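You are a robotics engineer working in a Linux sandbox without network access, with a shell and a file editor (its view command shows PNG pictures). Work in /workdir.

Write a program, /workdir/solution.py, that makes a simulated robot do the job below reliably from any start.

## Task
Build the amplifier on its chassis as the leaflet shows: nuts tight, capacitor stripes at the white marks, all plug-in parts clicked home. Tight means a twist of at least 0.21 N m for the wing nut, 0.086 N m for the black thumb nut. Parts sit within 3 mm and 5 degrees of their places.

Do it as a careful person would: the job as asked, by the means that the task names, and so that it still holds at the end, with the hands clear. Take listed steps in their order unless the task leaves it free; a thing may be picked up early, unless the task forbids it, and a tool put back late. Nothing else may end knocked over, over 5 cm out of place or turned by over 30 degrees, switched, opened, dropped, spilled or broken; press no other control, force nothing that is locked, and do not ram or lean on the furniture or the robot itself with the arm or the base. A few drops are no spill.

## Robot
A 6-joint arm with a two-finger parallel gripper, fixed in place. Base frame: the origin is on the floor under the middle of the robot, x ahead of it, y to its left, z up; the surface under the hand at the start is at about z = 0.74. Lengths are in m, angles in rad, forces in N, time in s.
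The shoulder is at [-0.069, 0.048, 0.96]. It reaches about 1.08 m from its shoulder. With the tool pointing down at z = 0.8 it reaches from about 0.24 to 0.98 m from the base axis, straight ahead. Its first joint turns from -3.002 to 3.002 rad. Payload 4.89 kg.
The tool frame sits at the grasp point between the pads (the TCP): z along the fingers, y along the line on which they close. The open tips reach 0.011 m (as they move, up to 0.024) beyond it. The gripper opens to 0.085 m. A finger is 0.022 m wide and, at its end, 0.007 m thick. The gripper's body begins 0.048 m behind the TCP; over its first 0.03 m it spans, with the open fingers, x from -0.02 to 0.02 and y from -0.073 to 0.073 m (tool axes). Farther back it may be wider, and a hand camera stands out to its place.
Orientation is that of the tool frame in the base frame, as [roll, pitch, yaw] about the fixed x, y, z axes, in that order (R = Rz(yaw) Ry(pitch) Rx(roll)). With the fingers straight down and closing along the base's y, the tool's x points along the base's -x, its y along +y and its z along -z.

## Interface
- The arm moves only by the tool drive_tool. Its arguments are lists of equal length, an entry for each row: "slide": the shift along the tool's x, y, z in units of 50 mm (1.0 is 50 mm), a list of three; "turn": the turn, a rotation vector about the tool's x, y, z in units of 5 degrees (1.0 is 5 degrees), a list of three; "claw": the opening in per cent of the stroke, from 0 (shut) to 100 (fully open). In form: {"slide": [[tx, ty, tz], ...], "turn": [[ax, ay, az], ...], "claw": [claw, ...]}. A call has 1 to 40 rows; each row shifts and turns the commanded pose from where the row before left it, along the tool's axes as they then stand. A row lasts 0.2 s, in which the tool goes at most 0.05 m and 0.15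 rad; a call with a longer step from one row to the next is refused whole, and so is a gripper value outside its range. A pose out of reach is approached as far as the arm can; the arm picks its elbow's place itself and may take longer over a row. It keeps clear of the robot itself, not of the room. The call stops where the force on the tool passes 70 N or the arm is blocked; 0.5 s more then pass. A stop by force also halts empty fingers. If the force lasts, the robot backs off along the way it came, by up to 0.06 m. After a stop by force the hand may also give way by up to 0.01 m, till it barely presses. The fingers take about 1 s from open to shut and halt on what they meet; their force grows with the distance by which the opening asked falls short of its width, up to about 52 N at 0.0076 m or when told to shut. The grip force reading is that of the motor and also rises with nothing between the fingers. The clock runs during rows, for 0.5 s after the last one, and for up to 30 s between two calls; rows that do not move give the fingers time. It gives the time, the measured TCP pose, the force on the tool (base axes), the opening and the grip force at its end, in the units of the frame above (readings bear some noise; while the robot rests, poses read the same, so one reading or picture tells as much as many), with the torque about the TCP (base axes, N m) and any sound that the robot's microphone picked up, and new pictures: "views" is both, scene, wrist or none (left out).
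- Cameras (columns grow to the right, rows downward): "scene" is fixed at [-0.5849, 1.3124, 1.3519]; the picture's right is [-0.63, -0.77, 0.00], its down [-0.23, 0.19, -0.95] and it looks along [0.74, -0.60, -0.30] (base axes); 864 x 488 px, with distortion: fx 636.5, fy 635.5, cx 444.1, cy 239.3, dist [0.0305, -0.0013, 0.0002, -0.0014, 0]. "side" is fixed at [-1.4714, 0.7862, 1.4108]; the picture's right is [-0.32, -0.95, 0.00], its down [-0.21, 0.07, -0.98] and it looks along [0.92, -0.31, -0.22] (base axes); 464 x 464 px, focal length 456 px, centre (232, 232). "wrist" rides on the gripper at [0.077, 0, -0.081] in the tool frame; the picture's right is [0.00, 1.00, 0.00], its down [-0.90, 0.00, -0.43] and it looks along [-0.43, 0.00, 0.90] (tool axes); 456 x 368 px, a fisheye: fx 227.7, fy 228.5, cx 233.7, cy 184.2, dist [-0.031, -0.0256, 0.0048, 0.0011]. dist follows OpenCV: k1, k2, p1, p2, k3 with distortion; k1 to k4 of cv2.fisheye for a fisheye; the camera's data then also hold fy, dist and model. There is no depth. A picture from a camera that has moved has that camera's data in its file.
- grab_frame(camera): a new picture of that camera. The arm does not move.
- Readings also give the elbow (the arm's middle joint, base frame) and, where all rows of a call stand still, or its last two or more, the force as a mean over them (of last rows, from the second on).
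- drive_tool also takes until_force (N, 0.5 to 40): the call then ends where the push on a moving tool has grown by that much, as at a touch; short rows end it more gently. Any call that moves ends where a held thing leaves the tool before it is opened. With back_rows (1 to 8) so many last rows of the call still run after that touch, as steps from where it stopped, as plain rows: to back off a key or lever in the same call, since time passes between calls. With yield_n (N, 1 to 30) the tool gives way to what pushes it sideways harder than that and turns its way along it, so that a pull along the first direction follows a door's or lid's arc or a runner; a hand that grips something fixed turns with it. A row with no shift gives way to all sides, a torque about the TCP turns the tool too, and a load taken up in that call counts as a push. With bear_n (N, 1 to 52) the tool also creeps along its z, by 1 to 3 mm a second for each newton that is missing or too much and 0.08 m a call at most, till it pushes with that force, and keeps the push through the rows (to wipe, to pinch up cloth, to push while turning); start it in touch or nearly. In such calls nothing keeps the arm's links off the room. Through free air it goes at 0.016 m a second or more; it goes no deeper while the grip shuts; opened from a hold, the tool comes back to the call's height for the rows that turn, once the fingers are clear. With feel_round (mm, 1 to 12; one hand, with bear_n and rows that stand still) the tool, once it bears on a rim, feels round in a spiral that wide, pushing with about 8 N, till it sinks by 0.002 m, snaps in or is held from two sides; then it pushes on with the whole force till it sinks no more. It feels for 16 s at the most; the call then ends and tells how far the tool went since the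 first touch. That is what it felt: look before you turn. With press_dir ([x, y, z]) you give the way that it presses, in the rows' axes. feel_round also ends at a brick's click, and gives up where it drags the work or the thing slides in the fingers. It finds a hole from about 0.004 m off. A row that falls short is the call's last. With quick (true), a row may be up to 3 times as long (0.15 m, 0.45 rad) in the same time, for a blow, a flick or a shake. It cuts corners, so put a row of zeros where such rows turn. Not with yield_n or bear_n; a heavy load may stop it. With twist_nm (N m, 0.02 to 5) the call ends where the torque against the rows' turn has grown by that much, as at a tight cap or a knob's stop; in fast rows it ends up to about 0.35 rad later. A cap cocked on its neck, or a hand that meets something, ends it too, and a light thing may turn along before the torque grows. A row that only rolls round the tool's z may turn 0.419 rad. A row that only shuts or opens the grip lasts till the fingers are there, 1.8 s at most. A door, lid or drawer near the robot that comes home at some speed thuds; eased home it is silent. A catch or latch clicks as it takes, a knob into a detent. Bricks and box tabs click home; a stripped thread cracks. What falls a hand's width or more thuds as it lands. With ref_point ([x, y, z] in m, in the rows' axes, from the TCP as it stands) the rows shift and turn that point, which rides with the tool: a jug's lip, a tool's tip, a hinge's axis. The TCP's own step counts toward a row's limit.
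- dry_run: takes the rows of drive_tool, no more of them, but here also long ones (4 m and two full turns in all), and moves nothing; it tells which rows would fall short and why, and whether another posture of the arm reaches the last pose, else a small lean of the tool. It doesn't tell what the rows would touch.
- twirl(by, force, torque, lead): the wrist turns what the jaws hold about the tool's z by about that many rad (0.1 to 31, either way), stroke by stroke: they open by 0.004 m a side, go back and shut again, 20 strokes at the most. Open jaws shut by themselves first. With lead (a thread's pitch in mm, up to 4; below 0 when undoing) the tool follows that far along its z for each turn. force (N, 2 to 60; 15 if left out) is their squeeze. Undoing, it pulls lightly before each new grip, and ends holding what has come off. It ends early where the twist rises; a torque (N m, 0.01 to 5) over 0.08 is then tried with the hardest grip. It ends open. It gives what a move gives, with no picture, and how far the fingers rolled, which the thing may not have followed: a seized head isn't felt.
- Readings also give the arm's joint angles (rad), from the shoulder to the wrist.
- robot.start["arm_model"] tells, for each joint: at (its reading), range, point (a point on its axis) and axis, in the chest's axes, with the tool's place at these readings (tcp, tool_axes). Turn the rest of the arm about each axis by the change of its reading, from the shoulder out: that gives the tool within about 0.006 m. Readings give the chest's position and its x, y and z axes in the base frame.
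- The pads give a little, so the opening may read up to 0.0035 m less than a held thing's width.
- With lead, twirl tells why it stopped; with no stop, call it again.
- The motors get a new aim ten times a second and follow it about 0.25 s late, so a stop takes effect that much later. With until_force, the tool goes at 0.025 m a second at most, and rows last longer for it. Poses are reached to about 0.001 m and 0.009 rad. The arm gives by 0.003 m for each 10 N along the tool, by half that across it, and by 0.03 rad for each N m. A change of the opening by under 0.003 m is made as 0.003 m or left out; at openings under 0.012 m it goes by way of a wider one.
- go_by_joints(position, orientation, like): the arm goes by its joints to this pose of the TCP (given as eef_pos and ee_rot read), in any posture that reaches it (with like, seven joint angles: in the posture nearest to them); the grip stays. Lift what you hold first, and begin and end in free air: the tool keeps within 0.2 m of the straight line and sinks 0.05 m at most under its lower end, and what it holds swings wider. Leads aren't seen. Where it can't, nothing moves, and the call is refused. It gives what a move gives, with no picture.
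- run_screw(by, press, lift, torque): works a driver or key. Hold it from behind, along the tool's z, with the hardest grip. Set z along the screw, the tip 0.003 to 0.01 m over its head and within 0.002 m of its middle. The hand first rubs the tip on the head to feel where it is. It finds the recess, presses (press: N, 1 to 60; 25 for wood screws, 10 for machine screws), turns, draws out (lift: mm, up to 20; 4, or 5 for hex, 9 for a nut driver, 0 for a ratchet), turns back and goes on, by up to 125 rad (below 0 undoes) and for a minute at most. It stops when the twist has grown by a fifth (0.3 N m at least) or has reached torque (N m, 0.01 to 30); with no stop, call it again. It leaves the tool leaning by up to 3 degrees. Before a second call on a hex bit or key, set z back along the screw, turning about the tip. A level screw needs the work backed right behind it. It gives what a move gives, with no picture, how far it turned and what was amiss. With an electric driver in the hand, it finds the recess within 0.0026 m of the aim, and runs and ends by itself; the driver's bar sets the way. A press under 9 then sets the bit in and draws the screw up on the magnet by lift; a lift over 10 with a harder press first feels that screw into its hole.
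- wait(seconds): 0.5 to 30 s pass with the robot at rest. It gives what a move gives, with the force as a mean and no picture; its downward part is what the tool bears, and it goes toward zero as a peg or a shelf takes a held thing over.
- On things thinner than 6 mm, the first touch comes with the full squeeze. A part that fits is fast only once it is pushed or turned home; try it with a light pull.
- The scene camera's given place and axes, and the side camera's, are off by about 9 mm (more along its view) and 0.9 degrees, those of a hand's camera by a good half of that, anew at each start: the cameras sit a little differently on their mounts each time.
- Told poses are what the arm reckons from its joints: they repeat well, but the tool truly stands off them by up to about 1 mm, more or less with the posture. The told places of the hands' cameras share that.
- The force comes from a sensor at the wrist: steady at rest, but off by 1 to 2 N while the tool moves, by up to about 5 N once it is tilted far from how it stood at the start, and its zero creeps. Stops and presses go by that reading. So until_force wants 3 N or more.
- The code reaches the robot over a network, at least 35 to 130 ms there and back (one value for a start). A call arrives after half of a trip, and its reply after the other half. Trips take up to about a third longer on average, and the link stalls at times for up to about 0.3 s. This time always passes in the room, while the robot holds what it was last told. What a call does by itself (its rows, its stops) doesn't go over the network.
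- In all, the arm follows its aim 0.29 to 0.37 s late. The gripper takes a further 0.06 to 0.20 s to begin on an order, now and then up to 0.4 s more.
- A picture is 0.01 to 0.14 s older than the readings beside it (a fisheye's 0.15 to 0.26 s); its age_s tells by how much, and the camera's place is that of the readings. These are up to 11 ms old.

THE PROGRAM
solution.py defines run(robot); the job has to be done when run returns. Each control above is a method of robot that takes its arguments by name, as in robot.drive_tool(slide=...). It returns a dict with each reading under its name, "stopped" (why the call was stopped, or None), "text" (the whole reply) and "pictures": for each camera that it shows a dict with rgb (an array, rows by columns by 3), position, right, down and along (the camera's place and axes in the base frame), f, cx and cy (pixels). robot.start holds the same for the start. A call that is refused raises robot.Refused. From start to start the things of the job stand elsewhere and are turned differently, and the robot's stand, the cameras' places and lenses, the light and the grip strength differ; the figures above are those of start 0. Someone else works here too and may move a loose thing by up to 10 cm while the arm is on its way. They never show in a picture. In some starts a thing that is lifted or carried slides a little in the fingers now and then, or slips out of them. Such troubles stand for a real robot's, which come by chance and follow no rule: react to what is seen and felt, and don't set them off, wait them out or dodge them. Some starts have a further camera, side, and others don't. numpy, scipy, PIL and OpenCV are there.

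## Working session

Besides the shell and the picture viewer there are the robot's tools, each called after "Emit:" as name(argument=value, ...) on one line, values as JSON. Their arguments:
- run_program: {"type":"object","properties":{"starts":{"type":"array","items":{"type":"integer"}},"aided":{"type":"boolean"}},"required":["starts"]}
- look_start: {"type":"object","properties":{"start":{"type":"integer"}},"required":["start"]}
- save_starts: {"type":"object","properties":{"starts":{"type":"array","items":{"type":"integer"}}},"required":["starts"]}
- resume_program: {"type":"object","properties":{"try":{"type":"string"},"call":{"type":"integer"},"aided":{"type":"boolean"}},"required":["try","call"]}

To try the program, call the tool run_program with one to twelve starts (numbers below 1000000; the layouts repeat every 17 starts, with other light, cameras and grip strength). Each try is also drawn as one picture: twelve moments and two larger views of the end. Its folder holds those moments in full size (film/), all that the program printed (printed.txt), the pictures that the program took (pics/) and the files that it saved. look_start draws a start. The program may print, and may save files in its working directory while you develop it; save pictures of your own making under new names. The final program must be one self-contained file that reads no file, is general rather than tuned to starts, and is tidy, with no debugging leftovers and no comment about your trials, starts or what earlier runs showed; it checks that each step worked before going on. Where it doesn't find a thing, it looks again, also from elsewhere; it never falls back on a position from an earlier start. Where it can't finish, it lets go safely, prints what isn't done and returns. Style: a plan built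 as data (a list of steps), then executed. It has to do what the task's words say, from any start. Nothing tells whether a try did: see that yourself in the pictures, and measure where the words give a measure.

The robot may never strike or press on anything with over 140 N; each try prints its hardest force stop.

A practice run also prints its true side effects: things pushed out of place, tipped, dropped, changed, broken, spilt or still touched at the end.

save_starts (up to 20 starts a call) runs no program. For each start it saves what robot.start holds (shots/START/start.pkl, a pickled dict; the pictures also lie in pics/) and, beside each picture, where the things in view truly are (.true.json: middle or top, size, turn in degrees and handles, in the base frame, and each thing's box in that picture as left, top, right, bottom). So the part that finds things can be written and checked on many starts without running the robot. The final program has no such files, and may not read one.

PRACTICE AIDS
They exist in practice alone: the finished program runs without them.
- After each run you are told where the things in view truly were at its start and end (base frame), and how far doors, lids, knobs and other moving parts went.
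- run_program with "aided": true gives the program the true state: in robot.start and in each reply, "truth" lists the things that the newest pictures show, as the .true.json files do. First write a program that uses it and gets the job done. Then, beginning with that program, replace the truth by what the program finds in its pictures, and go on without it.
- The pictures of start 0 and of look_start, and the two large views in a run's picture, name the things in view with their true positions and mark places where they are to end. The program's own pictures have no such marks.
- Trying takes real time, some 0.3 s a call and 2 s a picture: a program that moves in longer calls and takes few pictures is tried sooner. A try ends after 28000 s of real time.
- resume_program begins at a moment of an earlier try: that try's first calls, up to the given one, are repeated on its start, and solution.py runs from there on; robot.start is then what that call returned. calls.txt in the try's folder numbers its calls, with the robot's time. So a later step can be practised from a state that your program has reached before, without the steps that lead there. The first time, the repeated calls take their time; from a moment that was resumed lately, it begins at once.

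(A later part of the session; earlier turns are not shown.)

Emit:
run_program(starts=[34,35,36,37,38,39,40,41,42,43,44,45], aided=true)

```text
start 34: the program ran to its end; ended at 457 s after 227 calls; force stops 0; side effects: none; picture: runs/041_start34/film.png
truly, at the start (base frame, m): rubber pad middle [0.188, 0.711, 0.762], turned -45.0 degrees; ring transformer middle [0.245, 0.638, 0.755], turned -162.0 degrees; clamp disc middle [0.249, 0.772, 0.762], turned -45.0 degrees; green main board middle [0.842, 0.391, 0.753], turned -62.0 degrees; wing nut middle [0.322, 0.713, 0.746], turned 117.0 degrees; black thumb nut middle [0.174, 0.502, 0.748], turned 6.0 degrees; black thumb nut middle [0.165, 0.828, 0.748], turned 57.0 degrees; white ceramic fuse middle [0.72, 0.173, 0.753], turned -44.0 degrees; white ceramic fuse middle [0.742, 0.196, 0.753], turned -44.0 degrees; yellow fuse cover middle [0.662, 0.101, 0.749], turned 117.0 degrees; blue relay middle [0.267, 0.927, 0.746], turned -96.0 degrees; striped capacitor middle [0.643, 0.248, 0.752], turned 25.0 degrees; striped capacitor middle [0.765, 0.268, 0.752], turned -144.0 degrees; red amplifier card middle [0.336, 0.428, 0.747], turned 20.0 degrees; red amplifier card middle [0.557, 0.215, 0.747], turned -19.0 degrees; blue control board middle [0.298, 0.273, 0.755], turned -132.0 degrees
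truly, at the end (base frame, m): rubber pad middle [0.368, 0.606, 0.75], turned -31.0 degrees; ring transformer middle [0.368, 0.606, 0.767], turned -178.0 degrees; clamp disc middle [0.368, 0.606, 0.784], turned -58.0 degrees; green main board middle [0.842, 0.391, 0.753], turned -62.0 degrees; wing nut middle [0.357, 0.754, 0.746], turned 153.0 degrees; black thumb nut middle [0.174, 0.502, 0.748], turned 6.0 degrees; black thumb nut middle [0.165, 0.828, 0.748], turned 57.0 degrees; yellow fuse cover middle [0.662, 0.101, 0.749], turned 117.0 degrees; blue relay middle [0.267, 0.927, 0.746], turned -96.0 degrees; striped capacitor middle [0.643, 0.248, 0.752], turned 25.0 degrees; striped capacitor middle [0.765, 0.268, 0.752], turned -144.0 degrees; red amplifier card middle [0.336, 0.428, 0.747], turned 20.0 degrees; red amplifier card middle [0.557, 0.215, 0.747], turned -19.0 degrees; blue control board middle [0.298, 0.273, 0.755], turned -132.0 degrees; grey ribbed knob middle [0.508, 0.158, 0.748], turned -86.0 degrees; orange ribbed knob middle [0.656, 0.368, 0.748], turned -120.0 degrees
172 the fingers did not close on the wing nut.
189 the fingers did not close on the wing nut.
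194 there is no room to grip the wing nut.
207 the fingers did not close on the wing nut.
212 there is no room to grip the wing nut.
225 the fingers did not close on the wing nut.
227 left: 16 wing nut real 475

start 35: the program ran to its end; ended at 1137 s after 610 calls; force stops 0; side effects: none; picture: runs/041_start35/film.png
truly, at the start (base frame, m): rubber pad middle [0.301, 0.594, 0.762], turned -54.0 degrees; ring transformer middle [0.352, 0.395, 0.755], turned -1.0 degrees; clamp disc middle [0.371, 0.645, 0.762], turned -54.0 degrees; green main board middle [0.985, 0.293, 0.753], turned 98.0 degrees; wing nut middle [0.439, 0.622, 0.746], turned 25.0 degrees; black thumb nut middle [0.286, 0.523, 0.748], turned -171.0 degrees; black thumb nut middle [0.188, 0.499, 0.748], turned -159.0 degrees; yellow fuse cover middle [0.556, 0.229, 0.749], turned 11.0 degrees; blue relay middle [0.371, 0.539, 0.746], turned 98.0 degrees; striped capacitor middle [0.768, 0.152, 0.752], turned 40.0 degrees; striped capacitor middle [0.784, 0.216, 0.752], turned -96.0 degrees; red amplifier card middle [0.727, 0.266, 0.747], turned 141.0 degrees; red amplifier card middle [0.477, 0.274, 0.747], turned 97.0 degrees; blue control board middle [0.612, -0.007, 0.755], turned -30.0 degrees; grey ribbed knob middle [0.896, 0.117, 0.748], turned 97.0 degrees; grey ribbed knob middle [0.868, 0.087, 0.748], turned 3.0 degrees
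truly, at the end (base frame, m): 
49 the arm stopped: stopped in row 23: the held thing left the tool; the commanded 
140 no rubber pad is to be seen.
251 the fingers did not close on the rubber pad.
370 no rubber pad is to be seen.
489 the fingers did not close on the rubber pad.
608 no rubber pad is to be seen.
610 left: 19 rubber pad on the bolt real 785

start 36: the program ran to its end; ended at 916 s after 453 calls; force stops 0; side effects: none; picture: runs/041_start36/film.png
truly, at the start (base frame, m): rubber pad middle [0.339, 0.521, 0.762], turned -24.0 degrees; ring transformer middle [0.306, 0.374, 0.755], turned -64.0 degrees; clamp disc middle [0.374, 0.599, 0.762], turned -24.0 degrees; green main board middle [0.936, 0.368, 0.753], turned 166.0 degrees; wing nut middle [0.462, 0.641, 0.746], turned 99.0 degrees; black thumb nut middle [0.249, 0.459, 0.748], turned -46.0 degrees; black thumb nut middle [0.243, 0.522, 0.748], turned 9.0 degrees; yellow fuse cover middle [0.88, 0.181, 0.749], turned 69.0 degrees; blue relay middle [0.288, 0.671, 0.746], turned -2.0 degrees; striped capacitor middle [0.569, -0.028, 0.752], turned 135.0 degrees; striped capacitor middle [0.805, 0.243, 0.76], turned -116.0 degrees; red amplifier card middle [0.407, 0.275, 0.747], turned 64.0 degrees; red amplifier card middle [0.788, 0.089, 0.747], turned 126.0 degrees; blue control board middle [0.725, 0.23, 0.755], turned -69.0 degrees; disc rest middle [0.357, 0.56, 0.75], turned -24.0 degrees; amplifier chassis middle [0.527, 0.385, 0.767], turned -45.0 degrees
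truly, at the end (base frame, m): rubber pad middle [0.439, 0.464, 0.75], turned -64.0 degrees; ring transformer middle [0.439, 0.465, 0.767], turned -63.0 degrees; clamp disc middle [0.439, 0.465, 0.784], turned -24.0 degrees; green main board middle [0.936, 0.368, 0.753], turned 166.0 degrees; wing nut middle [0.507, 0.607, 0.746], turned 95.0 degrees; black thumb nut middle [0.249, 0.459, 0.748], turned -46.0 degrees; black thumb nut middle [0.243, 0.522, 0.748], turned 9.0 degrees; yellow fuse cover middle [0.88, 0.181, 0.749], turned 69.0 degrees; blue relay middle [0.288, 0.671, 0.746], turned -2.0 degrees; striped capacitor middle [0.569, -0.028, 0.752], turned 135.0 degrees; striped capacitor middle [0.805, 0.243, 0.76], turned -116.0 degrees; red amplifier card middle [0.407, 0.275, 0.747], turned 64.0 degrees; red amplifier card middle [0.788, 0.089, 0.747], turned 126.0 degrees; blue control board middle [0.725, 0.23, 0.755], turned -69.0 degrees; stereo amplifier leaflet middle [0.669, 0.649, 0.873], turned -46.0 degrees; disc rest middle [0.357, 0.56, 0.75], turned -24.0 degrees
175 the fingers did not close on the wing nut.
291 there is no room to grip the wing nut.
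366 there is no room to grip the wing nut.
371 there is no room to grip the wing nut.
446 there is no room to grip the wing nut.
451 there is no room to grip the wing nut.
453 left: 16 wing nut real 757

start 37: the program ran to its end; ended at 433 s after 219 calls; force stops 0; side effects: none; picture: runs/041_start37/film.png
truly, at the start (base frame, m): rubber pad middle [0.489, 0.307, 0.762], turned -111.0 degrees; ring transformer middle [0.647, 0.182, 0.755], turned -93.0 degrees; clamp disc middle [0.57, 0.276, 0.762], turned -111.0 degrees; green main board middle [0.736, -0.478, 0.753], turned 89.0 degrees; wing nut middle [0.484, 0.179, 0.746], turned 107.0 degrees; black thumb nut middle [0.315, 0.367, 0.748], turned -108.0 degrees; black thumb nut middle [0.392, 0.389, 0.748], turned 93.0 degrees; white ceramic fuse middle [0.346, -0.523, 0.753], turned -51.0 degrees; white ceramic fuse middle [0.371, -0.503, 0.753], turned -51.0 degrees; yellow fuse cover middle [0.616, -0.277, 0.749], turned 13.0 degrees; blue relay middle [0.356, 0.182, 0.746], turned 15.0 degrees; striped capacitor middle [0.424, -0.391, 0.752], turned 122.0 degrees; striped capacitor middle [0.717, -0.24, 0.752], turned 43.0 degrees; red amplifier card middle [0.4, -0.124, 0.747], turned -25.0 degrees; red amplifier card middle [0.384, -0.205, 0.747], turned -110.0 degrees; blue control board middle [0.565, -0.468, 0.755], turned -77.0 degrees
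truly, at the end (base frame, m): rubber pad middle [0.54, 0.069, 0.75], turned -162.0 degrees; ring transformer middle [0.54, 0.068, 0.767], turned -113.0 degrees; clamp disc middle [0.539, 0.068, 0.784], turned -125.0 degrees; green main board middle [0.736, -0.478, 0.753], turned 89.0 degrees; wing nut middle [0.488, 0.192, 0.746], turned 90.0 degrees; black thumb nut middle [0.315, 0.367, 0.748], turned -108.0 degrees; black thumb nut middle [0.392, 0.389, 0.748], turned 93.0 degrees; yellow fuse cover middle [0.616, -0.277, 0.749], turned 13.0 degrees; blue relay middle [0.356, 0.182, 0.746], turned 15.0 degrees; striped capacitor middle [0.424, -0.391, 0.752], turned 122.0 degrees; striped capacitor middle [0.717, -0.24, 0.752], turned 43.0 degrees; red amplifier card middle [0.4, -0.124, 0.747], turned -25.0 degrees; red amplifier card middle [0.384, -0.205, 0.747], turned -110.0 degrees; blue control board middle [0.565, -0.468, 0.755], turned -77.0 degrees; grey ribbed knob middle [0.532, -0.396, 0.748], turned 143.0 degrees; orange ribbed knob middle [0.251, -0.234, 0.748], turned 175.0 degrees
192 there is no room to grip the wing nut.
197 there is no room to grip the wing nut.
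202 there is no room to grip the wing nut.
207 there is no room to grip the wing nut.
212 there is no room to grip the wing nut.
217 there is no room to grip the wing nut.
219 left: 16 wing nut real 453

start 38: the program ran to its end; ended at 435 s after 217 calls; force stops 0; side effects: none; picture: runs/041_start38/film.png
truly, at the start (base frame, m): rubber pad middle [0.274, 0.678, 0.762], turned -25.0 degrees; ring transformer middle [0.203, 0.608, 0.755], turned 113.0 degrees; clamp disc middle [0.31, 0.756, 0.762], turned -25.0 degrees; green main board middle [0.956, 0.499, 0.753], turned 10.0 degrees; wing nut middle [0.284, 0.834, 0.746], turned 4.0 degrees; black thumb nut middle [0.096, 0.652, 0.748], turned -140.0 degrees; black thumb nut middle [0.144, 0.723, 0.748], turned 135.0 degrees; yellow fuse cover middle [0.888, 0.202, 0.749], turned -19.0 degrees; blue relay middle [0.32, 0.623, 0.746], turned -147.0 degrees; striped capacitor middle [0.816, 0.33, 0.76], turned 8.0 degrees; striped capacitor middle [0.767, 0.293, 0.76], turned -80.0 degrees; red amplifier card middle [0.384, 0.494, 0.747], turned 174.0 degrees; red amplifier card middle [0.701, 0.317, 0.75], turned 42.0 degrees; blue control board middle [0.741, 0.391, 0.755], turned -35.0 degrees; grey ribbed knob middle [0.431, 0.219, 0.748], turned 91.0 degrees; grey ribbed knob middle [0.551, 0.252, 0.748], turned -53.0 degrees
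truly, at the end (base frame, m): rubber pad middle [0.439, 0.607, 0.75], turned 9.0 degrees; ring transformer middle [0.438, 0.606, 0.767], turned 98.0 degrees; clamp disc middle [0.439, 0.607, 0.784], turned -39.0 degrees; green main board middle [0.956, 0.499, 0.753], turned 10.0 degrees; wing nut middle [0.237, 0.573, 0.746], turned -30.0 degrees; black thumb nut middle [0.096, 0.652, 0.748], turned -140.0 degrees; black thumb nut middle [0.144, 0.723, 0.748], turned 135.0 degrees; yellow fuse cover middle [0.888, 0.202, 0.749], turned -19.0 degrees; blue relay middle [0.32, 0.623, 0.746], turned -147.0 degrees; striped capacitor middle [0.816, 0.33, 0.76], turned 8.0 degrees; striped capacitor middle [0.767, 0.293, 0.76], turned -80.0 degrees; red amplifier card middle [0.384, 0.494, 0.747], turned 174.0 degrees; red amplifier card middle [0.701, 0.317, 0.75], turned 42.0 degrees; blue control board middle [0.741, 0.391, 0.755], turned -35.0 degrees; grey ribbed knob middle [0.431, 0.219, 0.748], turned 91.0 degrees; grey ribbed knob middle [0.551, 0.252, 0.748], turned -53.0 degrees
190 there is no room to grip the wing nut.
195 there is no room to grip the wing nut.
200 there is no room to grip the wing nut.
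205 there is no room to grip the wing nut.
210 there is no room to grip the wing nut.
215 there is no room to grip the wing nut.
217 left: 16 wing nut real 454

start 39: the program ran to its end; ended at 3858 s after 2741 calls; force stops 0; side effects: none; picture: runs/041_start39/film.png
truly, at the start (base frame, m): rubber pad middle [0.268, 0.56, 0.762], turned -41.0 degrees; ring transformer middle [0.177, 0.472, 0.755], turned -150.0 degrees; clamp disc middle [0.325, 0.625, 0.762], turned -41.0 degrees; green main board middle [0.901, 0.312, 0.753], turned 123.0 degrees; wing nut middle [0.545, 0.545, 0.746], turned 64.0 degrees; black thumb nut middle [0.09, 0.598, 0.748], turned -25.0 degrees; black thumb nut middle [0.211, 0.421, 0.748], turned -135.0 degrees; yellow fuse cover middle [0.721, -0.078, 0.749], turned 110.0 degrees; blue relay middle [0.42, 0.632, 0.746], turned 101.0 degrees; striped capacitor middle [0.709, 0.118, 0.752], turned 43.0 degrees; striped capacitor middle [0.838, 0.134, 0.752], turned -49.0 degrees; red amplifier card middle [0.84, -0.038, 0.747], turned -73.0 degrees; red amplifier card middle [0.728, 0.034, 0.747], turned 87.0 degrees; blue control board middle [0.445, 0.186, 0.755], turned -40.0 degrees; grey ribbed knob middle [0.561, 0.115, 0.748], turned 44.0 degrees; grey ribbed knob middle [0.468, 0.096, 0.748], turned -168.0 degrees
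truly, at the end (base frame, m): rubber pad middle [0.438, 0.465, 0.75], turned -103.0 degrees; ring transformer middle [0.437, 0.465, 0.767], turned -165.0 degrees; clamp disc middle [0.438, 0.466, 0.784], turned -57.0 degrees; green main board middle [0.554, 0.348, 0.773], turned -45.0 degrees; wing nut middle [0.438, 0.465, 0.794], turned 80.0 degrees; black thumb nut middle [0.579, 0.237, 0.772], turned 129.0 degrees; black thumb nut middle [0.53, 0.459, 0.772], turned 143.0 degrees; yellow fuse cover middle [0.486, 0.374, 0.772], turned 45.0 degrees; blue relay middle [0.527, 0.415, 0.776], turned 135.0 degrees; striped capacitor middle [0.515, 0.33, 0.782], turned -48.0 degrees; striped capacitor middle [0.572, 0.387, 0.782], turned -49.0 degrees; red amplifier card middle [0.626, 0.319, 0.784], turned -45.0 degrees; red amplifier card middle [0.599, 0.346, 0.785], turned -45.0 degrees; blue control board middle [0.562, 0.292, 0.778], turned -45.0 degrees; grey ribbed knob middle [0.548, 0.306, 0.792], turned 43.0 degrees; grey ribbed knob middle [0.566, 0.288, 0.792], turned 177.0 degrees
100 the ring transformer has slid in the fingers.
125 the ring transformer has slid in the fingers.
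151 the ring transformer has slid in the fingers.
2739 left: 0  real 5643

start 40: the program ran to its end; ended at 1655 s after 1222 calls; force stops 0; side effects: none; picture: runs/041_start40/film.png
truly, at the start (base frame, m): rubber pad middle [0.283, 0.55, 0.762], turned -43.0 degrees; ring transformer middle [0.347, 0.223, 0.755], turned -62.0 degrees; clamp disc middle [0.342, 0.613, 0.762], turned -43.0 degrees; green main board middle [0.953, 0.202, 0.753], turned 36.0 degrees; wing nut middle [0.438, 0.542, 0.746], turned 54.0 degrees; black thumb nut middle [0.275, 0.432, 0.748], turned 148.0 degrees; black thumb nut middle [0.26, 0.63, 0.748], turned -56.0 degrees; yellow fuse cover middle [1.049, 0.034, 0.749], turned 12.0 degrees; blue relay middle [0.294, 0.365, 0.746], turned 59.0 degrees; striped capacitor middle [0.733, -0.091, 0.752], turned -112.0 degrees; striped capacitor middle [0.74, 0.06, 0.752], turned 67.0 degrees; red amplifier card middle [0.651, 0.027, 0.747], turned 54.0 degrees; red amplifier card middle [0.83, 0.062, 0.747], turned 73.0 degrees; blue control board middle [0.722, 0.202, 0.755], turned 128.0 degrees; grey ribbed knob middle [0.522, 0.102, 0.748], turned 146.0 degrees; grey ribbed knob middle [0.865, 0.482, 0.748], turned -132.0 degrees
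truly, at the end (base frame, m): rubber pad middle [0.474, 0.428, 0.75], turned -99.0 degrees; ring transformer middle [0.473, 0.429, 0.767], turned -46.0 degrees; clamp disc middle [0.474, 0.429, 0.784], turned -73.0 degrees; green main board middle [0.59, 0.313, 0.773], turned -45.0 degrees; wing nut middle [0.474, 0.429, 0.794], turned 72.0 degrees; black thumb nut middle [0.566, 0.424, 0.772], turned -146.0 degrees; black thumb nut middle [0.26, 0.63, 0.748], turned -56.0 degrees; white ceramic fuse middle [0.817, -0.05, 0.753], turned -64.0 degrees; white ceramic fuse middle [0.845, -0.035, 0.753], turned -64.0 degrees; yellow fuse cover middle [1.049, 0.034, 0.749], turned 12.0 degrees; blue relay middle [0.294, 0.365, 0.746], turned 59.0 degrees; striped capacitor middle [0.733, -0.091, 0.752], turned -112.0 degrees; striped capacitor middle [0.74, 0.06, 0.752], turned 67.0 degrees; red amplifier card middle [0.651, 0.027, 0.747], turned 54.0 degrees; red amplifier card middle [0.83, 0.062, 0.747], turned 73.0 degrees; blue control board middle [0.722, 0.202, 0.755], turned 128.0 degrees
1221 Giving up: the thumb nut is not home and tight after 8.8 turns.
1222 left: 14 back thumb nut real 2485

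start 41: the program ran to its end; ended at 2894 s after 1722 calls; force stops 0; side effects: none; picture: runs/041_start41/film.png
truly, at the start (base frame, m): rubber pad middle [0.198, 0.728, 0.762], turned -49.0 degrees; ring transformer middle [0.23, 0.638, 0.755], turned 131.0 degrees; clamp disc middle [0.263, 0.784, 0.762], turned -49.0 degrees; green main board middle [0.832, 0.457, 0.753], turned -106.0 degrees; wing nut middle [0.372, 0.769, 0.746], turned -34.0 degrees; black thumb nut middle [0.126, 0.504, 0.748], turned -163.0 degrees; black thumb nut middle [0.101, 0.739, 0.748], turned 63.0 degrees; white ceramic fuse middle [0.679, 0.062, 0.753], turned -35.0 degrees; white ceramic fuse middle [0.698, 0.089, 0.753], turned -35.0 degrees; yellow fuse cover middle [0.894, 0.154, 0.749], turned 165.0 degrees; blue relay middle [0.319, 0.728, 0.746], turned -157.0 degrees; striped capacitor middle [0.746, 0.212, 0.752], turned 111.0 degrees; striped capacitor middle [0.69, 0.296, 0.752], turned 28.0 degrees; red amplifier card middle [0.444, 0.344, 0.747], turned -153.0 degrees; red amplifier card middle [0.378, 0.393, 0.747], turned -62.0 degrees; blue control board middle [0.497, 0.167, 0.755], turned -170.0 degrees
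truly, at the end (base frame, m): rubber pad middle [0.369, 0.607, 0.75], turned -20.0 degrees; ring transformer middle [0.369, 0.607, 0.767], turned 117.0 degrees; clamp disc middle [0.369, 0.607, 0.784], turned -63.0 degrees; green main board middle [0.485, 0.491, 0.773], turned -45.0 degrees; wing nut middle [0.368, 0.607, 0.794], turned -113.0 degrees; black thumb nut middle [0.46, 0.601, 0.772], turned -24.0 degrees; black thumb nut middle [0.51, 0.379, 0.772], turned 94.0 degrees; yellow fuse cover middle [0.417, 0.516, 0.772], turned 45.0 degrees; blue relay middle [0.458, 0.557, 0.776], turned -45.0 degrees; striped capacitor middle [0.446, 0.473, 0.782], turned -44.0 degrees; striped capacitor middle [0.503, 0.53, 0.782], turned -48.0 degrees; red amplifier card middle [0.53, 0.488, 0.784], turned -45.0 degrees; red amplifier card middle [0.557, 0.461, 0.784], turned -45.0 degrees; blue control board middle [0.494, 0.434, 0.778], turned -45.0 degrees; grey ribbed knob middle [0.48, 0.448, 0.792], turned -171.0 degrees; grey ribbed knob middle [0.497, 0.431, 0.792], turned 141.0 degrees
1720 left: 0  real 3926

start 42: the program ran to its end; ended at 512 s after 246 calls; force stops 0; side effects: none; picture: runs/041_start42/film.png
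truly, at the start (base frame, m): rubber pad middle [0.313, 0.695, 0.762], turned -38.0 degrees; ring transformer middle [0.1, 0.587, 0.755], turned -149.0 degrees; clamp disc middle [0.366, 0.763, 0.762], turned -38.0 degrees; green main board middle [0.908, 0.396, 0.753], turned 29.0 degrees; wing nut middle [0.448, 0.712, 0.746], turned -170.0 degrees; black thumb nut middle [0.29, 0.569, 0.748], turned -86.0 degrees; black thumb nut middle [0.179, 0.646, 0.748], turned 42.0 degrees; yellow fuse cover middle [0.796, 0.129, 0.749], turned -62.0 degrees; blue relay middle [0.137, 0.706, 0.746], turned -141.0 degrees; striped capacitor middle [0.705, 0.199, 0.752], turned -68.0 degrees; striped capacitor middle [0.781, 0.286, 0.752], turned -112.0 degrees; red amplifier card middle [0.467, 0.348, 0.747], turned 28.0 degrees; red amplifier card middle [0.681, 0.24, 0.753], turned -30.0 degrees; blue control board middle [0.719, 0.443, 0.755], turned -46.0 degrees; grey ribbed knob middle [0.498, 0.214, 0.748], turned -112.0 degrees; grey ribbed knob middle [0.432, 0.179, 0.748], turned 0.0 degrees
truly, at the end (base frame, m): rubber pad middle [0.404, 0.571, 0.75], turned -6.0 degrees; ring transformer middle [0.403, 0.571, 0.767], turned 175.0 degrees; clamp disc middle [0.404, 0.571, 0.784], turned -52.0 degrees; green main board middle [0.908, 0.396, 0.753], turned 29.0 degrees; wing nut middle [0.261, 0.481, 0.746], turned 160.0 degrees; black thumb nut middle [0.29, 0.569, 0.748], turned -86.0 degrees; black thumb nut middle [0.179, 0.646, 0.748], turned 42.0 degrees; yellow fuse cover middle [0.796, 0.129, 0.749], turned -62.0 degrees; blue relay middle [0.137, 0.706, 0.746], turned -141.0 degrees; striped capacitor middle [0.705, 0.199, 0.752], turned -68.0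 degrees; striped capacitor middle [0.781, 0.286, 0.752], turned -112.0 degrees; red amplifier card middle [0.467, 0.348, 0.747], turned 28.0 degrees; red amplifier card middle [0.681, 0.24, 0.753], turned -30.0 degrees; blue control board middle [0.719, 0.443, 0.755], turned -46.0 degrees; grey ribbed knob middle [0.498, 0.214, 0.748], turned -112.0 degrees; grey ribbed knob middle [0.432, 0.179, 0.748], turned 0.0 degrees
97 the arm stopped: stopped in row 6: the held thing left the tool; the commanded p
211 there is no room to grip the wing nut.
216 there is no room to grip the wing nut.
221 there is no room to grip the wing nut.
234 the fingers did not close on the wing nut.
239 there is no room to grip the wing nut.
244 there is no room to grip the wing nut.
246 left: 16 wing nut real 497

start 43: the program ran to its end; ended at 1852 s after 1365 calls; force stops 0; side effects: none; picture: runs/041_start43/film.png
truly, at the start (base frame, m): rubber pad middle [0.267, 0.622, 0.762], turned -41.0 degrees; ring transformer middle [0.368, 0.606, 0.755], turned -39.0 degrees; clamp disc middle [0.323, 0.688, 0.762], turned -41.0 degrees; green main board middle [0.858, 0.402, 0.753], turned 60.0 degrees; wing nut middle [0.424, 0.708, 0.746], turned 61.0 degrees; black thumb nut middle [0.167, 0.438, 0.748], turned -31.0 degrees; black thumb nut middle [0.235, 0.739, 0.748], turned -93.0 degrees; yellow fuse cover middle [0.475, 0.105, 0.749], turned 75.0 degrees; blue relay middle [0.127, 0.511, 0.746], turned -4.0 degrees; striped capacitor middle [0.768, 0.085, 0.752], turned 55.0 degrees; striped capacitor middle [0.754, 0.267, 0.752], turned -124.0 degrees; red amplifier card middle [0.963, 0.263, 0.747], turned -57.0 degrees; red amplifier card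 middle [0.528, 0.206, 0.747], turned 63.0 degrees; blue control board middle [0.437, 0.26, 0.755], turned -161.0 degrees; grey ribbed knob middle [0.725, 0.127, 0.748], turned -52.0 degrees; grey ribbed knob middle [0.819, -0.004, 0.748], turned 176.0 degrees
truly, at the end (base frame, m): rubber pad middle [0.438, 0.534, 0.75], turned -99.0 degrees; ring transformer middle [0.438, 0.534, 0.767], turned -25.0 degrees; clamp disc middle [0.438, 0.535, 0.784], turned -58.0 degrees; green main board middle [0.555, 0.418, 0.773], turned -45.0 degrees; wing nut middle [0.438, 0.534, 0.794], turned 64.0 degrees; black thumb nut middle [0.53, 0.529, 0.772], turned 142.0 degrees; black thumb nut middle [0.235, 0.739, 0.748], turned -93.0 degrees; white ceramic fuse middle [0.912, 0.159, 0.753], turned -78.0 degrees; white ceramic fuse middle [0.943, 0.165, 0.753], turned -78.0 degrees; yellow fuse cover middle [0.475, 0.105, 0.749], turned 75.0 degrees; blue relay middle [0.127, 0.511, 0.746], turned -4.0 degrees; striped capacitor middle [0.768, 0.085, 0.752], turned 55.0 degrees; striped capacitor middle [0.754, 0.267, 0.752], turned -124.0 degrees; red amplifier card middle [0.963, 0.263, 0.747], turned -57.0 degrees; red amplifier card middle [0.528, 0.206, 0.747], turned 63.0 degrees; blue control board middle [0.437, 0.26, 0.755], turned -161.0 degrees
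1364 Giving up: the thumb nut is not home and tight after 8.7 turns.
1365 left: 14 back thumb nut real 2786

start 44: the program ran to its end; ended at 3160 s after 1900 calls; force stops 0; side effects: none; picture: runs/041_start44/film.png
truly, at the start (base frame, m): rubber pad middle [0.111, 0.675, 0.762], turned -41.0 degrees; ring transformer middle [0.252, 0.64, 0.755], turned -37.0 degrees; clamp disc middle [0.168, 0.739, 0.762], turned -41.0 degrees; green main board middle [0.836, 0.477, 0.753], turned -37.0 degrees; wing nut middle [0.449, 0.685, 0.746], turned -109.0 degrees; black thumb nut middle [0.229, 0.507, 0.748], turned -153.0 degrees; black thumb nut middle [-0.009, 0.621, 0.748], turned 144.0 degrees; yellow fuse cover middle [0.804, 0.228, 0.749], turned -153.0 degrees; blue relay middle [0.131, 0.87, 0.746], turned -165.0 degrees; striped capacitor middle [0.713, 0.182, 0.752], turned 77.0 degrees; striped capacitor middle [0.651, 0.435, 0.752], turned 32.0 degrees; red amplifier card middle [0.503, 0.201, 0.747], turned -33.0 degrees; red amplifier card middle [0.463, 0.253, 0.747], turned 83.0 degrees; blue control board middle [0.616, 0.362, 0.755], turned 92.0 degrees; orange ribbed knob middle [0.52, 0.127, 0.748], turned 114.0 degrees; amplifier chassis middle [0.421, 0.491, 0.767], turned -45.0 degrees
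truly, at the end (base frame, m): rubber pad middle [0.332, 0.571, 0.75], turned -19.0 degrees; ring transformer middle [0.331, 0.571, 0.767], turned -52.0 degrees; clamp disc middle [0.331, 0.571, 0.784], turned -55.0 degrees; green main board middle [0.448, 0.454, 0.773], turned -45.0 degrees; wing nut middle [0.332, 0.571, 0.794], turned -112.0 degrees; black thumb nut middle [0.424, 0.565, 0.772], turned 150.0 degrees; black thumb nut middle [0.473, 0.343, 0.772], turned -56.0 degrees; white ceramic fuse middle [0.372, 0.472, 0.773], turned -45.0 degrees; white ceramic fuse middle [0.389, 0.487, 0.773], turned -45.0 degrees; yellow fuse cover middle [0.804, 0.228, 0.749], turned -153.0 degrees; blue relay middle [0.274, 0.699, 0.746], turned 150.0 degrees; striped capacitor middle [0.713, 0.182, 0.752], turned 77.0 degrees; striped capacitor middle [0.651, 0.435, 0.752], turned 32.0 degrees; red amplifier card middle [0.503, 0.201, 0.747], turned -33.0 degrees; red amplifier card middle [0.463, 0.253, 0.747], turned 83.0 degrees; blue control board middle [0.616, 0.362, 0.755], turned 92.0 degrees
1390 the relay cannot be taken so that it fits.
1491 the relay cannot be taken so that it fits.
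1592 the relay cannot be taken so that it fits.
1694 the relay cannot be taken so that it fits.
1795 the relay cannot be taken so that it fits.
1898 the relay cannot be taken so that it fits.
1900 left: 10 relay real 3615

start 45: the program ran to its end; ended at 1725 s after 945 calls; force stops 0; side effects: none; picture: runs/041_start45/film.png
truly, at the start (base frame, m): rubber pad middle [0.23, 0.688, 0.762], turned -33.0 degrees; ring transformer middle [0.35, 0.393, 0.755], turned -19.0 degrees; clamp disc middle [0.277, 0.76, 0.762], turned -33.0 degrees; green main board middle [0.885, 0.45, 0.753], turned 165.0 degrees; wing nut middle [0.299, 0.626, 0.748], turned -40.0 degrees; black thumb nut middle [0.106, 0.68, 0.748], turned 133.0 degrees; black thumb nut middle [0.199, 0.796, 0.748], turned -76.0 degrees; white ceramic fuse middle [0.744, 0.184, 0.753], turned -39.0 degrees; yellow fuse cover middle [0.768, 0.024, 0.749], turned -132.0 degrees; blue relay middle [0.228, 0.584, 0.746], turned 36.0 degrees; striped capacitor middle [0.673, 0.021, 0.752], turned -141.0 degrees; striped capacitor middle [0.752, 0.264, 0.752], turned 137.0 degrees; red amplifier card middle [0.865, 0.136, 0.747], turned -42.0 degrees; red amplifier card middle [0.806, 0.259, 0.747], turned 0.0 degrees; blue control board middle [0.437, 0.18, 0.755], turned 98.0 degrees; grey ribbed knob middle [0.911, 0.245, 0.748], turned -138.0 degrees
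truly, at the end (base frame, m): rubber pad middle [0.404, 0.571, 0.75], turned -6.0 degrees; ring transformer middle [0.404, 0.571, 0.767], turned -19.0 degrees; clamp disc middle [0.404, 0.571, 0.784], turned -47.0 degrees; green main board middle [0.521, 0.454, 0.773], turned -45.0 degrees; wing nut middle [0.404, 0.571, 0.794], turned -104.0 degrees; black thumb nut middle [0.106, 0.68, 0.748], turned 133.0 degrees; black thumb nut middle [0.347, 0.678, 0.747], turned -30.0 degrees; yellow fuse cover middle [0.768, 0.024, 0.749], turned -132.0 degrees; blue relay middle [0.228, 0.584, 0.746], turned 36.0 degrees; striped capacitor middle [0.673, 0.021, 0.752], turned -141.0 degrees; striped capacitor middle [0.752, 0.264, 0.752], turned 137.0 degrees; red amplifier card middle [0.865, 0.136, 0.747], turned -42.0 degrees; red amplifier card middle [0.806, 0.259, 0.747], turned 0.0 degrees; blue control board middle [0.437, 0.18, 0.755], turned 98.0 degrees; grey ribbed knob middle [0.911, 0.245, 0.748], turned -138.0 degrees; grey ribbed knob middle [0.629, 0.046, 0.748], turned 157.0 degrees
435 the thumb nut cannot be taken so that it fits.
537 the thumb nut cannot be taken so that it fits.
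639 the thumb nut cannot be taken so that it fits.
740 the thumb nut cannot be taken so that it fits.
842 the thumb nut cannot be taken so that it fits.
943 the thumb nut cannot be taken so that it fits.
945 left: 14 back thumb nut real 1538
```

```bash
cd /workdir; for s in 34 36 37 38 42; do echo "--- $s"; sed -n '/== wing nut/,$p' runs/041_start$s/log.txt | grep -v "==\|enter" | head -12 | cut -c1-180; done
```

```text
--- 34
164  examine wing nut->wing nut merit 1.00 at [-226.3, 41.9, 6.0] moved [0.0, 0.0, -0.0] z [-0.0, 1.0, 0.0]  | true wing nut d[-0.2, -0.8, 0.5] tilt 90
164  take cost -1.00 lean 0/0 w32 tip [0.0, -3.0, 10.8]
172 !! Setback: the fingers did not close on the wing nut.
177  examine wing nut->wing nut merit -0.87 at [-226.3, 41.9, 6.0] moved [0.0, 0.0, 0.0] z [-0.0, 1.0, 0.0] DOUBT 
181  examine wing nut->wing nut merit 0.52 at [-217.8, 99.3, 6.0] moved [0.6, 0.6, 0.0] z [-0.0, 1.0, -0.0]  | true wing nut d[2.5, -0.3, 0.5] tilt 90
181  take cost -1.00 lean 0/0 w32 tip [0.0, -3.0, 10.8]
189 !! Setback: the fingers did not close on the wing nut.
194  examine wing nut->wing nut merit 0.87 at [-222.1, 98.5, 5.6] moved [-3.2, 2.7, -0.4] z [-0.3, 1.0, 0.0]  | true wing nut d[-0.2, -0.8, 0.1] tilt 90
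194 !! Setback: there is no room to grip the wing nut.
199  examine wing nut->wing nut merit 0.70 at [-222.4, 98.1, 6.0] moved [-0.4, -0.1, 0.4] z [-0.0, 1.0, -0.0]  | true wing nut d[-0.6, -0.9, 0.5] tilt 90
199  take cost -1.00 lean 0/0 w32 tip [0.0, -3.0, 10.8]
207 !! Setback: the fingers did not close on the wing nut.
--- 36
167  examine wing nut->wing nut merit 0.71 at [-225.7, 141.6, 6.0] moved [-0.8, 0.1, -0.0] z [-0.0, 1.0, 0.0]  | true wing nut d[-0.2, -0.6, 0.4] tilt 90
167  take cost -0.99 lean 0/0 w32 tip [0.0, -3.0, 10.8]
175 !! Setback: the fingers did not close on the wing nut.
180  examine wing nut->wing nut merit -0.81 at [-225.8, 141.6, 6.0] moved [0.0, 0.0, 0.0] z [-0.0, 1.0, 0.0] DOUBT 
184  examine wing nut->wing nut merit 0.30 at [-171.9, 146.8, 7.9] moved [-3.9, -1.1, 1.9] z [-0.0, -0.0, 1.0] DOUBT | true wing nut d[-3.4, -0.9, 2.3] tilt 90
206  examine orange knob->orange knob merit 1.46 at [336.3, 0.3, 7.4] moved [-0.5, 0.5, -0.0] z [0.0, -0.0, 1.0]  
210  examine thumb nut->thumb nut merit 1.22 at [-248.9, -138.3, 7.6] moved [-0.1, 0.4, -0.0] z [1.0, -0.0, 0.0]  | true thumb nut d[-0.9, -1.0, -0.0] tilt 90
214  examine thumb nut->thumb nut merit 1.10 at [-297.2, -97.6, 7.6] moved [-0.7, -0.7, -0.0] z [1.0, 0.0, -0.0]  | true thumb nut d[-0.5, -1.0, -0.0] tilt 90
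218  examine grey knob->grey knob merit 1.03 at [424.6, 42.9, 7.4] moved [-0.4, 0.2, -0.0] z [0.0, -0.0, 1.0]  
222  examine grey knob->grey knob merit 1.25 at [511.1, 46.9, 7.4] moved [-1.6, 0.5, -0.0] z [0.0, -0.0, 1.0]  
226  examine fuse->fuse merit 0.86 at [497.9, -51.2, 13.1] moved [-1.2, 0.9, -0.0] z [1.0, 0.0, -0.0]  | true amic fuse d[-0.5, -0.3, 0.5] tilt 14
230  examine fuse->fuse merit 0.82 at [488.0, -20.9, 13.1] moved [0.1, -0.3, -0.0] z [1.0, -0.0, -0.0]  | true amic fuse d[-1.2, -0.8, 0.5] tilt 14
--- 37
166  examine wing nut->wing nut merit 1.09 at [-228.2, -55.1, 6.0] moved [0.6, -0.1, -0.0] z [-0.0, 1.0, 0.0]  | true wing nut d[-0.4, -0.9, -0.2] tilt 90
166  take cost -1.00 lean 0/0 w32 tip [0.0, -3.0, 10.8]
175    hover [0.1, 0.0, -0.0] 0.34 gap 0.0321 F [-0.2, 0.6, -0.1]
184   sink -1.0:-0 -2.0:-0 -3.1:-0 -4.1:-0 -4.5:2 -4.5:5 F [-1.0, -0.0, 5.8]
192  examine wing nut->wing nut merit 0.84 at [-241.2, -50.4, 5.5] moved [-0.3, 1.4, -0.7] z [-0.3, 1.0, 0.1]  | true wing nut d[0.3, -0.8, -0.7] tilt 90
192 !! Setback: there is no room to grip the wing nut.
197  examine wing nut->wing nut merit 0.80 at [-241.4, -50.5, 5.6] moved [-0.1, 0.2, 0.1] z [-0.3, 1.0, -0.0]  | true wing nut d[0.2, -0.6, -0.6] tilt 90
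197 !! Setback: there is no room to grip the wing nut.
202  examine wing nut->wing nut merit 0.85 at [-241.6, -50.4, 5.6] moved [0.1, 0.2, 0.0] z [-0.3, 1.0, 0.0]  | true wing nut d[0.3, -0.5, -0.6] tilt 90
202 !! Setback: there is no room to grip the wing nut.
207  examine wing nut->wing nut merit 0.78 at [-241.4, -50.6, 5.7] moved [-0.2, -0.2, 0.1] z [-0.3, 1.0, -0.0]  | true wing nut d[0.1, -0.7, -0.5] tilt 90
207 !! Setback: there is no room to grip the wing nut.
--- 38
167  examine wing nut->wing nut merit 1.20 at [-388.6, 50.9, 6.0] moved [-0.9, 0.3, -0.0] z [0.0, 1.0, -0.0]  | true wing nut d[-0.4, 0.3, 0.2] tilt 90
167  take cost -1.00 lean 0/0 w32 tip [0.0, 3.0, 10.8]
176    hover [-0.1, -0.0, -0.0] 0.46 gap 0.0321 F [0.3, -0.3, -0.3]
183   sink -0.8:-0 -1.9:-0 -2.8:0 -2.8:2 F [-0.4, -0.7, 2.8]
190  examine wing nut->wing nut merit 1.01 at [-236.7, -165.7, 5.4] moved [-2.1, 0.8, -3.2] z [0.3, 1.0, -0.1]  | true wing nut d[0.5, 0.8, -0.5] tilt 90
190 !! Setback: there is no room to grip the wing nut.
195  examine wing nut->wing nut merit 0.86 at [-237.1, -166.1, 5.6] moved [-0.5, -0.0, 0.3] z [0.3, 1.0, -0.0]  | true wing nut d[-0.0, 0.8, -0.2] tilt 90
195 !! Setback: there is no room to grip the wing nut.
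200  examine wing nut->wing nut merit 0.92 at [-237.3, -166.1, 5.8] moved [-0.1, 0.1, 0.2] z [0.3, 1.0, -0.1]  | true wing nut d[-0.2, 1.0, 0.0] tilt 90
200 !! Setback: there is no room to grip the wing nut.
205  examine wing nut->wing nut merit 0.91 at [-237.0, -166.1, 5.7] moved [0.2, -0.2, -0.1] z [0.3, 1.0, -0.0]  | true wing nut d[0.0, 0.7, -0.1] tilt 90
205 !! Setback: there is no room to grip the wing nut.
--- 42
185  examine wing nut->wing nut merit 0.93 at [-186.2, 131.5, 6.0] moved [-0.6, -0.4, -0.0] z [0.0, 1.0, 0.0]  | true wing nut d[0.1, 1.0, 0.5] tilt 90
185  take cost -0.99 lean 0/0 w32 tip [0.0, -3.0, 10.8]
194    hover [-0.1, -0.0, -0.0] 0.29 gap 0.0319 F [0.0, 0.4, -0.1]
204   sink -1.0:-0 -2.0:-0 -2.9:-0 -4.0:-0 -5.0:-0 -5.3:2 -5.3:3 F [0.1, 0.2, 3.6]
211  examine wing nut->wing nut merit 0.71 at [-147.0, -160.3, 5.2] moved [-1.6, 1.1, -0.8] z [-0.3, 1.0, 0.0]  | true wing nut d[-0.4, 0.9, -0.4] tilt 90
211 !! Setback: there is no room to grip the wing nut.
216  examine wing nut->wing nut merit 0.75 at [-146.8, -160.4, 5.6] moved [0.1, -0.1, 0.5] z [-0.3, 1.0, -0.0]  | true wing nut d[-0.3, 0.7, 0.1] tilt 90
216 !! Setback: there is no room to grip the wing nut.
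221  examine wing nut->wing nut merit 0.83 at [-147.2, -160.2, 5.2] moved [-0.2, 0.4, -0.5] z [-0.3, 1.0, 0.0]  | true wing nut d[-0.5, 1.1, -0.4] tilt 90
221 !! Setback: there is no room to grip the wing nut.
226  examine wing nut->wing nut merit 0.72 at [-147.2, -160.6, 6.0] moved [-0.2, -0.4, 0.8] z [-0.0, 1.0, -0.0]  | true wing nut d[-0.7, 0.8, 0.5] tilt 90
226  take cost 0.37 lean 60/30 w32 tip [0.0, 5.6, 8.5]
```

```bash
cd /workdir; for s in 40 43 39 41 44; do echo "--- $s"; grep -A0 "span\|strokes\|turned" runs/041_start$s/log.txt | cut -c1-260; done; echo; sed -n '/== back thumb nut/,$p' runs/041_start45/log.txt | grep -v "==\|enter" | head -14 | cut -c1-180;  sed -n '/== relay/,$p' runs/041_start44/log.txt | grep -v "==\|enter" | head -14 | cut -c1-180
```

```text
--- 40
214   span [-90.0, 90.0]
299   strokes 18 Q0.01 Q0.01 Q0.01 Q0.02 Q0.01 Q-0.00 Q-0.00 Q0.01 Q-0.01 Q-0.01 Q0.01 Q-0.00 Q0.17 Q-0.49! 0.51 0.53 0.59 0.65 F [-0.4, -0.6, 0.5]
299   turned (np.float64(38.8), True) twists [0.01, 0.31, 0.34, 0.35, 0.37] 5 gap 0.0033
--
388   span [-42.5, 10.0]
1218   strokes 250 0.12 0.16 0.08 0.05 0.01 -0.04 Q-0.13! 0.27 0.13 0.15 0.16 0.09 0.05 0.00 -0.01 Q-0.02 Q-0.06! 0.19 0.18 0.22 0.09 0.10 0.10 -0.05 F [-0.7, -0.2, 0.1]
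1218   turned (np.float64(55.0), False) twists [0.12, 0.1, 0.1, 0.13, 0.12, 0.1, 0.13, 0.1, 0.1, 0.05, 0.13, 0.1, 0.05, 0.1, 0.08, 0.07] 80 gap 0.0152
--- 43
212   span [-90.0, 90.0]
339   strokes 25 Q0.05 Q0.02 Q0.03 Q0.03 Q0.02 Q0.03 Q0.01 Q-0.01 Q0.00 Q0.01 Q0.02 Q0.16 Q-0.33! 0.34 0.36 0.44 0.44 0.52 0.50 0.57 0.62 0.68 0.70 0.73 F [0.7, -0.1, 0.4]
339   turned (np.float64(39.0), True) twists [0.0, 0.17, 0.15, 0.24, 0.27, 0.26, 0.29, 0.29, 0.33, 0.36, 0.36, 0.38] 12 gap 0.0032
--
426   span [-37.5, 20.0]
1361   strokes 250 Q-0.10! 0.16 0.19 0.14 0.23 0.18 0.17 0.12 0.12 0.08 0.02 -0.05 -0.03 0.09 0.21 0.16 0.13 0.16 0.17 0.21 0.08 0.08 0.08 0.03 F [0.2, 1.3, -0.9]
1361   turned (np.float64(54.8), False) twists [0.13, 0.12, 0.08, 0.06, 0.11, 0.12, 0.08, 0.15, 0.1, 0.09, 0.14, 0.11, 0.09, 0.1, 0.11, 0.1] 104 gap 0.0153
--- 39
292   span [-90.0, 90.0]
383   strokes 19 Q0.06 Q0.05 Q0.02 Q0.03 Q0.04 Q0.03 Q0.03 Q0.02 Q0.01 Q0.01 Q0.00 Q0.04 Q0.08 Q-0.36! 0.40 0.49 0.54 0.57 0.62 F [0.6, -0.1, 1.2]
383   turned (np.float64(38.7), True) twists [0.03, 0.27, 0.3, 0.34, 0.34, 0.4] 6 gap 0.0031
--
469   span [-37.5, 12.5]
1397   strokes 237 0.27 0.27 0.24 0.19 0.19 0.12 0.10 0.07 0.06 0.20 0.27 0.26 0.21 0.26 0.17 0.22 0.11 0.11 0.06 0.02 0.14 0.28 0.26 0.26 F [-0.4, 1.4, 0.5]
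1397   turned (np.float64(53.3), True) twists [0.17, 0.14, 0.16, 0.16, 0.14, 0.11, 0.12, 0.19, 0.17, 0.16, 0.17, 0.14, 0.13, 0.18, 0.18, 0.21] 101 gap 0.0151
--
1453   span [-90.0, 90.0]
2212   strokes 215 -0.01 0.11 Q0.01! 0.24 0.25 0.22 0.21 0.18 0.05 0.09 0.02 0.15 0.21 0.23 0.25 0.26 0.25 0.18 0.13 0.08 0.03 0.03 0.21 0.32 F [0.6, 0.4, 1.3]
2212   turned (np.float64(54.2), True) twists [0.16, 0.13, 0.11, 0.16, 0.15, 0.14, 0.09, 0.05, 0.17, 0.17, 0.16, 0.13, 0.14, 0.1, 0.12, 0.2] 98 gap 0.0148
--- 41
214   span [-90.0, 90.0]
325   strokes 22 Q0.03 Q0.02 Q0.02 Q0.02 Q0.01 Q0.02 Q0.02 Q0.03 Q0.03 Q0.03 Q0.02 Q0.11 Q-0.34! 0.34 0.39 0.45 0.51 0.53 0.54 0.63 0.62 0.70 F [0.6, -0.6, 0.8]
325   turned (np.float64(38.9), True) twists [-0.0, 0.17, 0.21, 0.26, 0.26, 0.27, 0.29, 0.33, 0.33, 0.37] 10 gap 0.0032
--
413   span [-27.5, 30.0]
1010   strokes 165 0.15 0.07 0.07 0.17 0.04 0.07 -0.06 -0.05 0.02 0.19 0.23 0.24 0.16 0.14 0.11 0.03 0.20 0.09 0.07 -0.00 -0.03 -0.01 0.13 0.23 F [0.3, -0.8, 0.4]
1010   turned (np.float64(48.6), True) twists [0.03, -0.03, 0.12, 0.11, 0.09, 0.05, 0.03, 0.1, 0.13, 0.1, 0.07, 0.03, -0.02, 0.06, 0.06, 0.14] 57 gap 0.0147
--
1066   span [-90.0, 90.0]
1173   strokes 23 Q0.01 Q0.01 Q-0.01 Q0.01 Q0.01 Q0.00 Q-0.00 Q-0.00 Q0.01 Q0.01 Q0.00 Q0.06 0.07 0.07 0.06 0.11 0.17 0.13 0.21 0.15 0.24 0.22 0.20 F [-0.3, -1.1, 0.3]
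1173   turned (np.float64(38.6), True) twists [-0.01, 0.04, 0.02, 0.07, 0.08, 0.08, 0.12, 0.13, 0.14] 9 gap 0.0147
--- 44
216   span [-90.0, 90.0]
327   strokes 22 Q0.02 Q-0.00 Q0.02 Q-0.01 Q0.01 Q0.02 Q0.02 Q0.03 Q-0.00 Q-0.01 Q-0.00 Q0.09 Q-0.35! 0.33 0.33 0.43 0.46 0.50 0.59 0.60 0.61 0.68 F [0.3, -0.1, 0.2]
327   turned (np.float64(38.9), True) twists [-0.02, 0.17, 0.18, 0.26, 0.26, 0.28, 0.32, 0.32, 0.34, 0.37] 10 gap 0.0033
--
438   span [-27.5, 27.5]
811   strokes 86 0.19 0.11 0.11 0.11 0.10 0.03 0.02 -0.09 -0.06 0.17 0.23 0.25 0.13 0.09 0.12 0.13 0.16 -0.00 -0.01 0.02 -0.02 Q-0.17! 0.19 0.24 F [-0.1, 0.2, -0.4]
811   turned (np.float64(42.0), True) twists [0.08, 0.06, 0.0, 0.08, 0.04, -0.01, 0.08, 0.1, 0.1, 0.05, 0.02, 0.08, 0.06, 0.02, 0.09, 0.11] 31 gap 0.0152
--
866   span [-90.0, 90.0]
1198   strokes 92 0.01 0.05 Q0.02! 0.14 0.26 0.18 0.15 0.12 0.04 -0.01 -0.02 0.06 Q-0.12! 0.21 0.22 0.19 0.22 0.10 0.07 0.08 -0.01 -0.03 0.06 0.26 F [-0.0, 0.7, -0.8]
1198   turned (np.float64(44.3), True) twists [0.07, 0.11, 0.15, 0.13, 0.09, 0.05, 0.01, 0.12, 0.13, 0.09, 0.06, 0.14, 0.13, 0.09, 0.1, 0.16] 39 gap 0.0147

333  examine thumb nut->thumb nut merit 0.33 at [-557.8, 97.4, 7.6] moved [0.0, 0.0, 0.0] z [1.0, 0.0, 0.0] DOUBT 
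337  examine thumb nut->thumb nut merit 1.29 at [-422.4, 14.4, 7.6] moved [-0.5, -1.9, -2.4] z [1.0, -0.0, -0.0]  | true thumb nut d[-0.9, 0.3, -0.5] tilt 90
337  take cost -0.57 lean 15/15 w16 tip [-2.0, 0.0, 12.7]
347    hover [-0.0, 0.0, 0.0] 0.62 gap 0.0156 F [-1.9, -0.7, -1.3]
357   sink -1.0:-0 -1.8:-0 -2.8:0 -4.0:0 -4.9:-0 -5.1:2 -5.1:5 F [-1.5, -0.7, 4.1]
364  examine thumb nut->thumb nut merit 1.36 at [-231.8, 36.4, 7.6] moved [2.4, -1.3, 0.0] z [1.0, 0.0, 0.0]  | true thumb nut d[-0.4, 0.4, 0.5] tilt 90
364  take cost -1.00 lean 0/0 w16 tip [5.0, 0.0, 14.2]
373    hover [-0.0, -0.0, 0.0] 0.69 gap 0.0144 F [-0.9, 0.3, -1.3]
382   sink -1.0:-0 -1.9:-0 -3.0:-0 -4.0:-0 -4.9:0 -4.9:3 F [-1.4, -0.0, 2.4]
389  examine thumb nut->thumb nut merit 1.35 at [-234.3, 35.9, 7.6] moved [0.5, -0.0, -0.2] z [1.0, 0.0, -0.0]  | true thumb nut d[-0.5, 0.8, 0.5] tilt 90
389  take cost -1.00 lean 0/0 w16 tip [5.0, 0.0, 14.2]
398    hover [-0.1, 0.1, -0.0] 0.70 gap 0.0144 F [-1.2, 0.0, -0.8]
407   sink -1.1:0 -1.7:-0 -2.6:-1 -3.9:-1 -4.8:0 -4.8:2 F [-1.1, 0.1, 2.1]
414  examine thumb nut->thumb nut merit 1.30 at [-234.3, 35.9, 7.6] moved [-0.2, 0.1, 0.2] z [1.0, -0.0, 0.0]  | true thumb nut d[-0.5, 0.8, 0.5] tilt 90
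1293  examine relay->relay merit 1.33 at [-471.6, 69.7, 6.4] moved [-0.2, 0.3, 0.0] z [-0.0, 1.0, 0.0]  | true lue relay d[-1.4, 0.3, 0.3] tilt 90
1293  take cost -0.63 lean 0/0 w29 tip [0.0, -4.0, 17.5]
1303    hover [-0.0, -0.0, 0.0] 0.72 gap 0.0288 F [0.3, 0.9, -1.2]
1312   sink -0.8:0 -2.1:-0 -3.0:0 -3.9:0 -5.2:0 -5.2:2 F [-0.2, 0.6, 1.7]
1319  examine relay->relay merit 1.36 at [-249.9, 50.4, 6.4] moved [-0.9, 0.1, -0.0] z [0.0, 1.0, 0.0]  | true lue relay d[-1.1, -0.0, 0.3] tilt 90
1319  take cost -0.66 lean 0/0 w29 tip [0.0, -4.0, 17.5]
1328    hover [0.1, -0.1, 0.0] 0.72 gap 0.0288 F [0.3, 0.8, -1.2]
1337   sink -1.3:-0 -2.3:0 -3.5:0 -4.3:0 -4.7:1 -4.9:3 F [0.4, 1.9, 2.1]
1344  examine relay->relay merit 1.38 at [-250.2, 50.1, 6.4] moved [-0.9, 0.5, -0.1] z [0.0, 1.0, -0.0]  | true lue relay d[-1.5, 0.0, 0.3] tilt 90
1344  take cost -0.66 lean 0/0 w29 tip [0.0, -4.0, 17.5]
1353    hover [0.1, -0.1, 0.0] 0.74 gap 0.0288 F [0.2, 0.8, -0.8]
1362   sink -1.2:-0 -2.1:0 -3.0:0 -4.3:-0 -5.0:0 -5.0:2 F [0.3, 0.9, 2.0]
1369  examine relay->relay merit 1.35 at [-249.8, 50.7, 6.4] moved [-0.6, 0.2, -0.2] z [0.0, 1.0, -0.0]  | true lue relay d[-0.9, 0.1, 0.3] tilt 90
1369  take cost -0.66 lean 0/0 w29 tip [0.0, -4.0, 17.5]
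```

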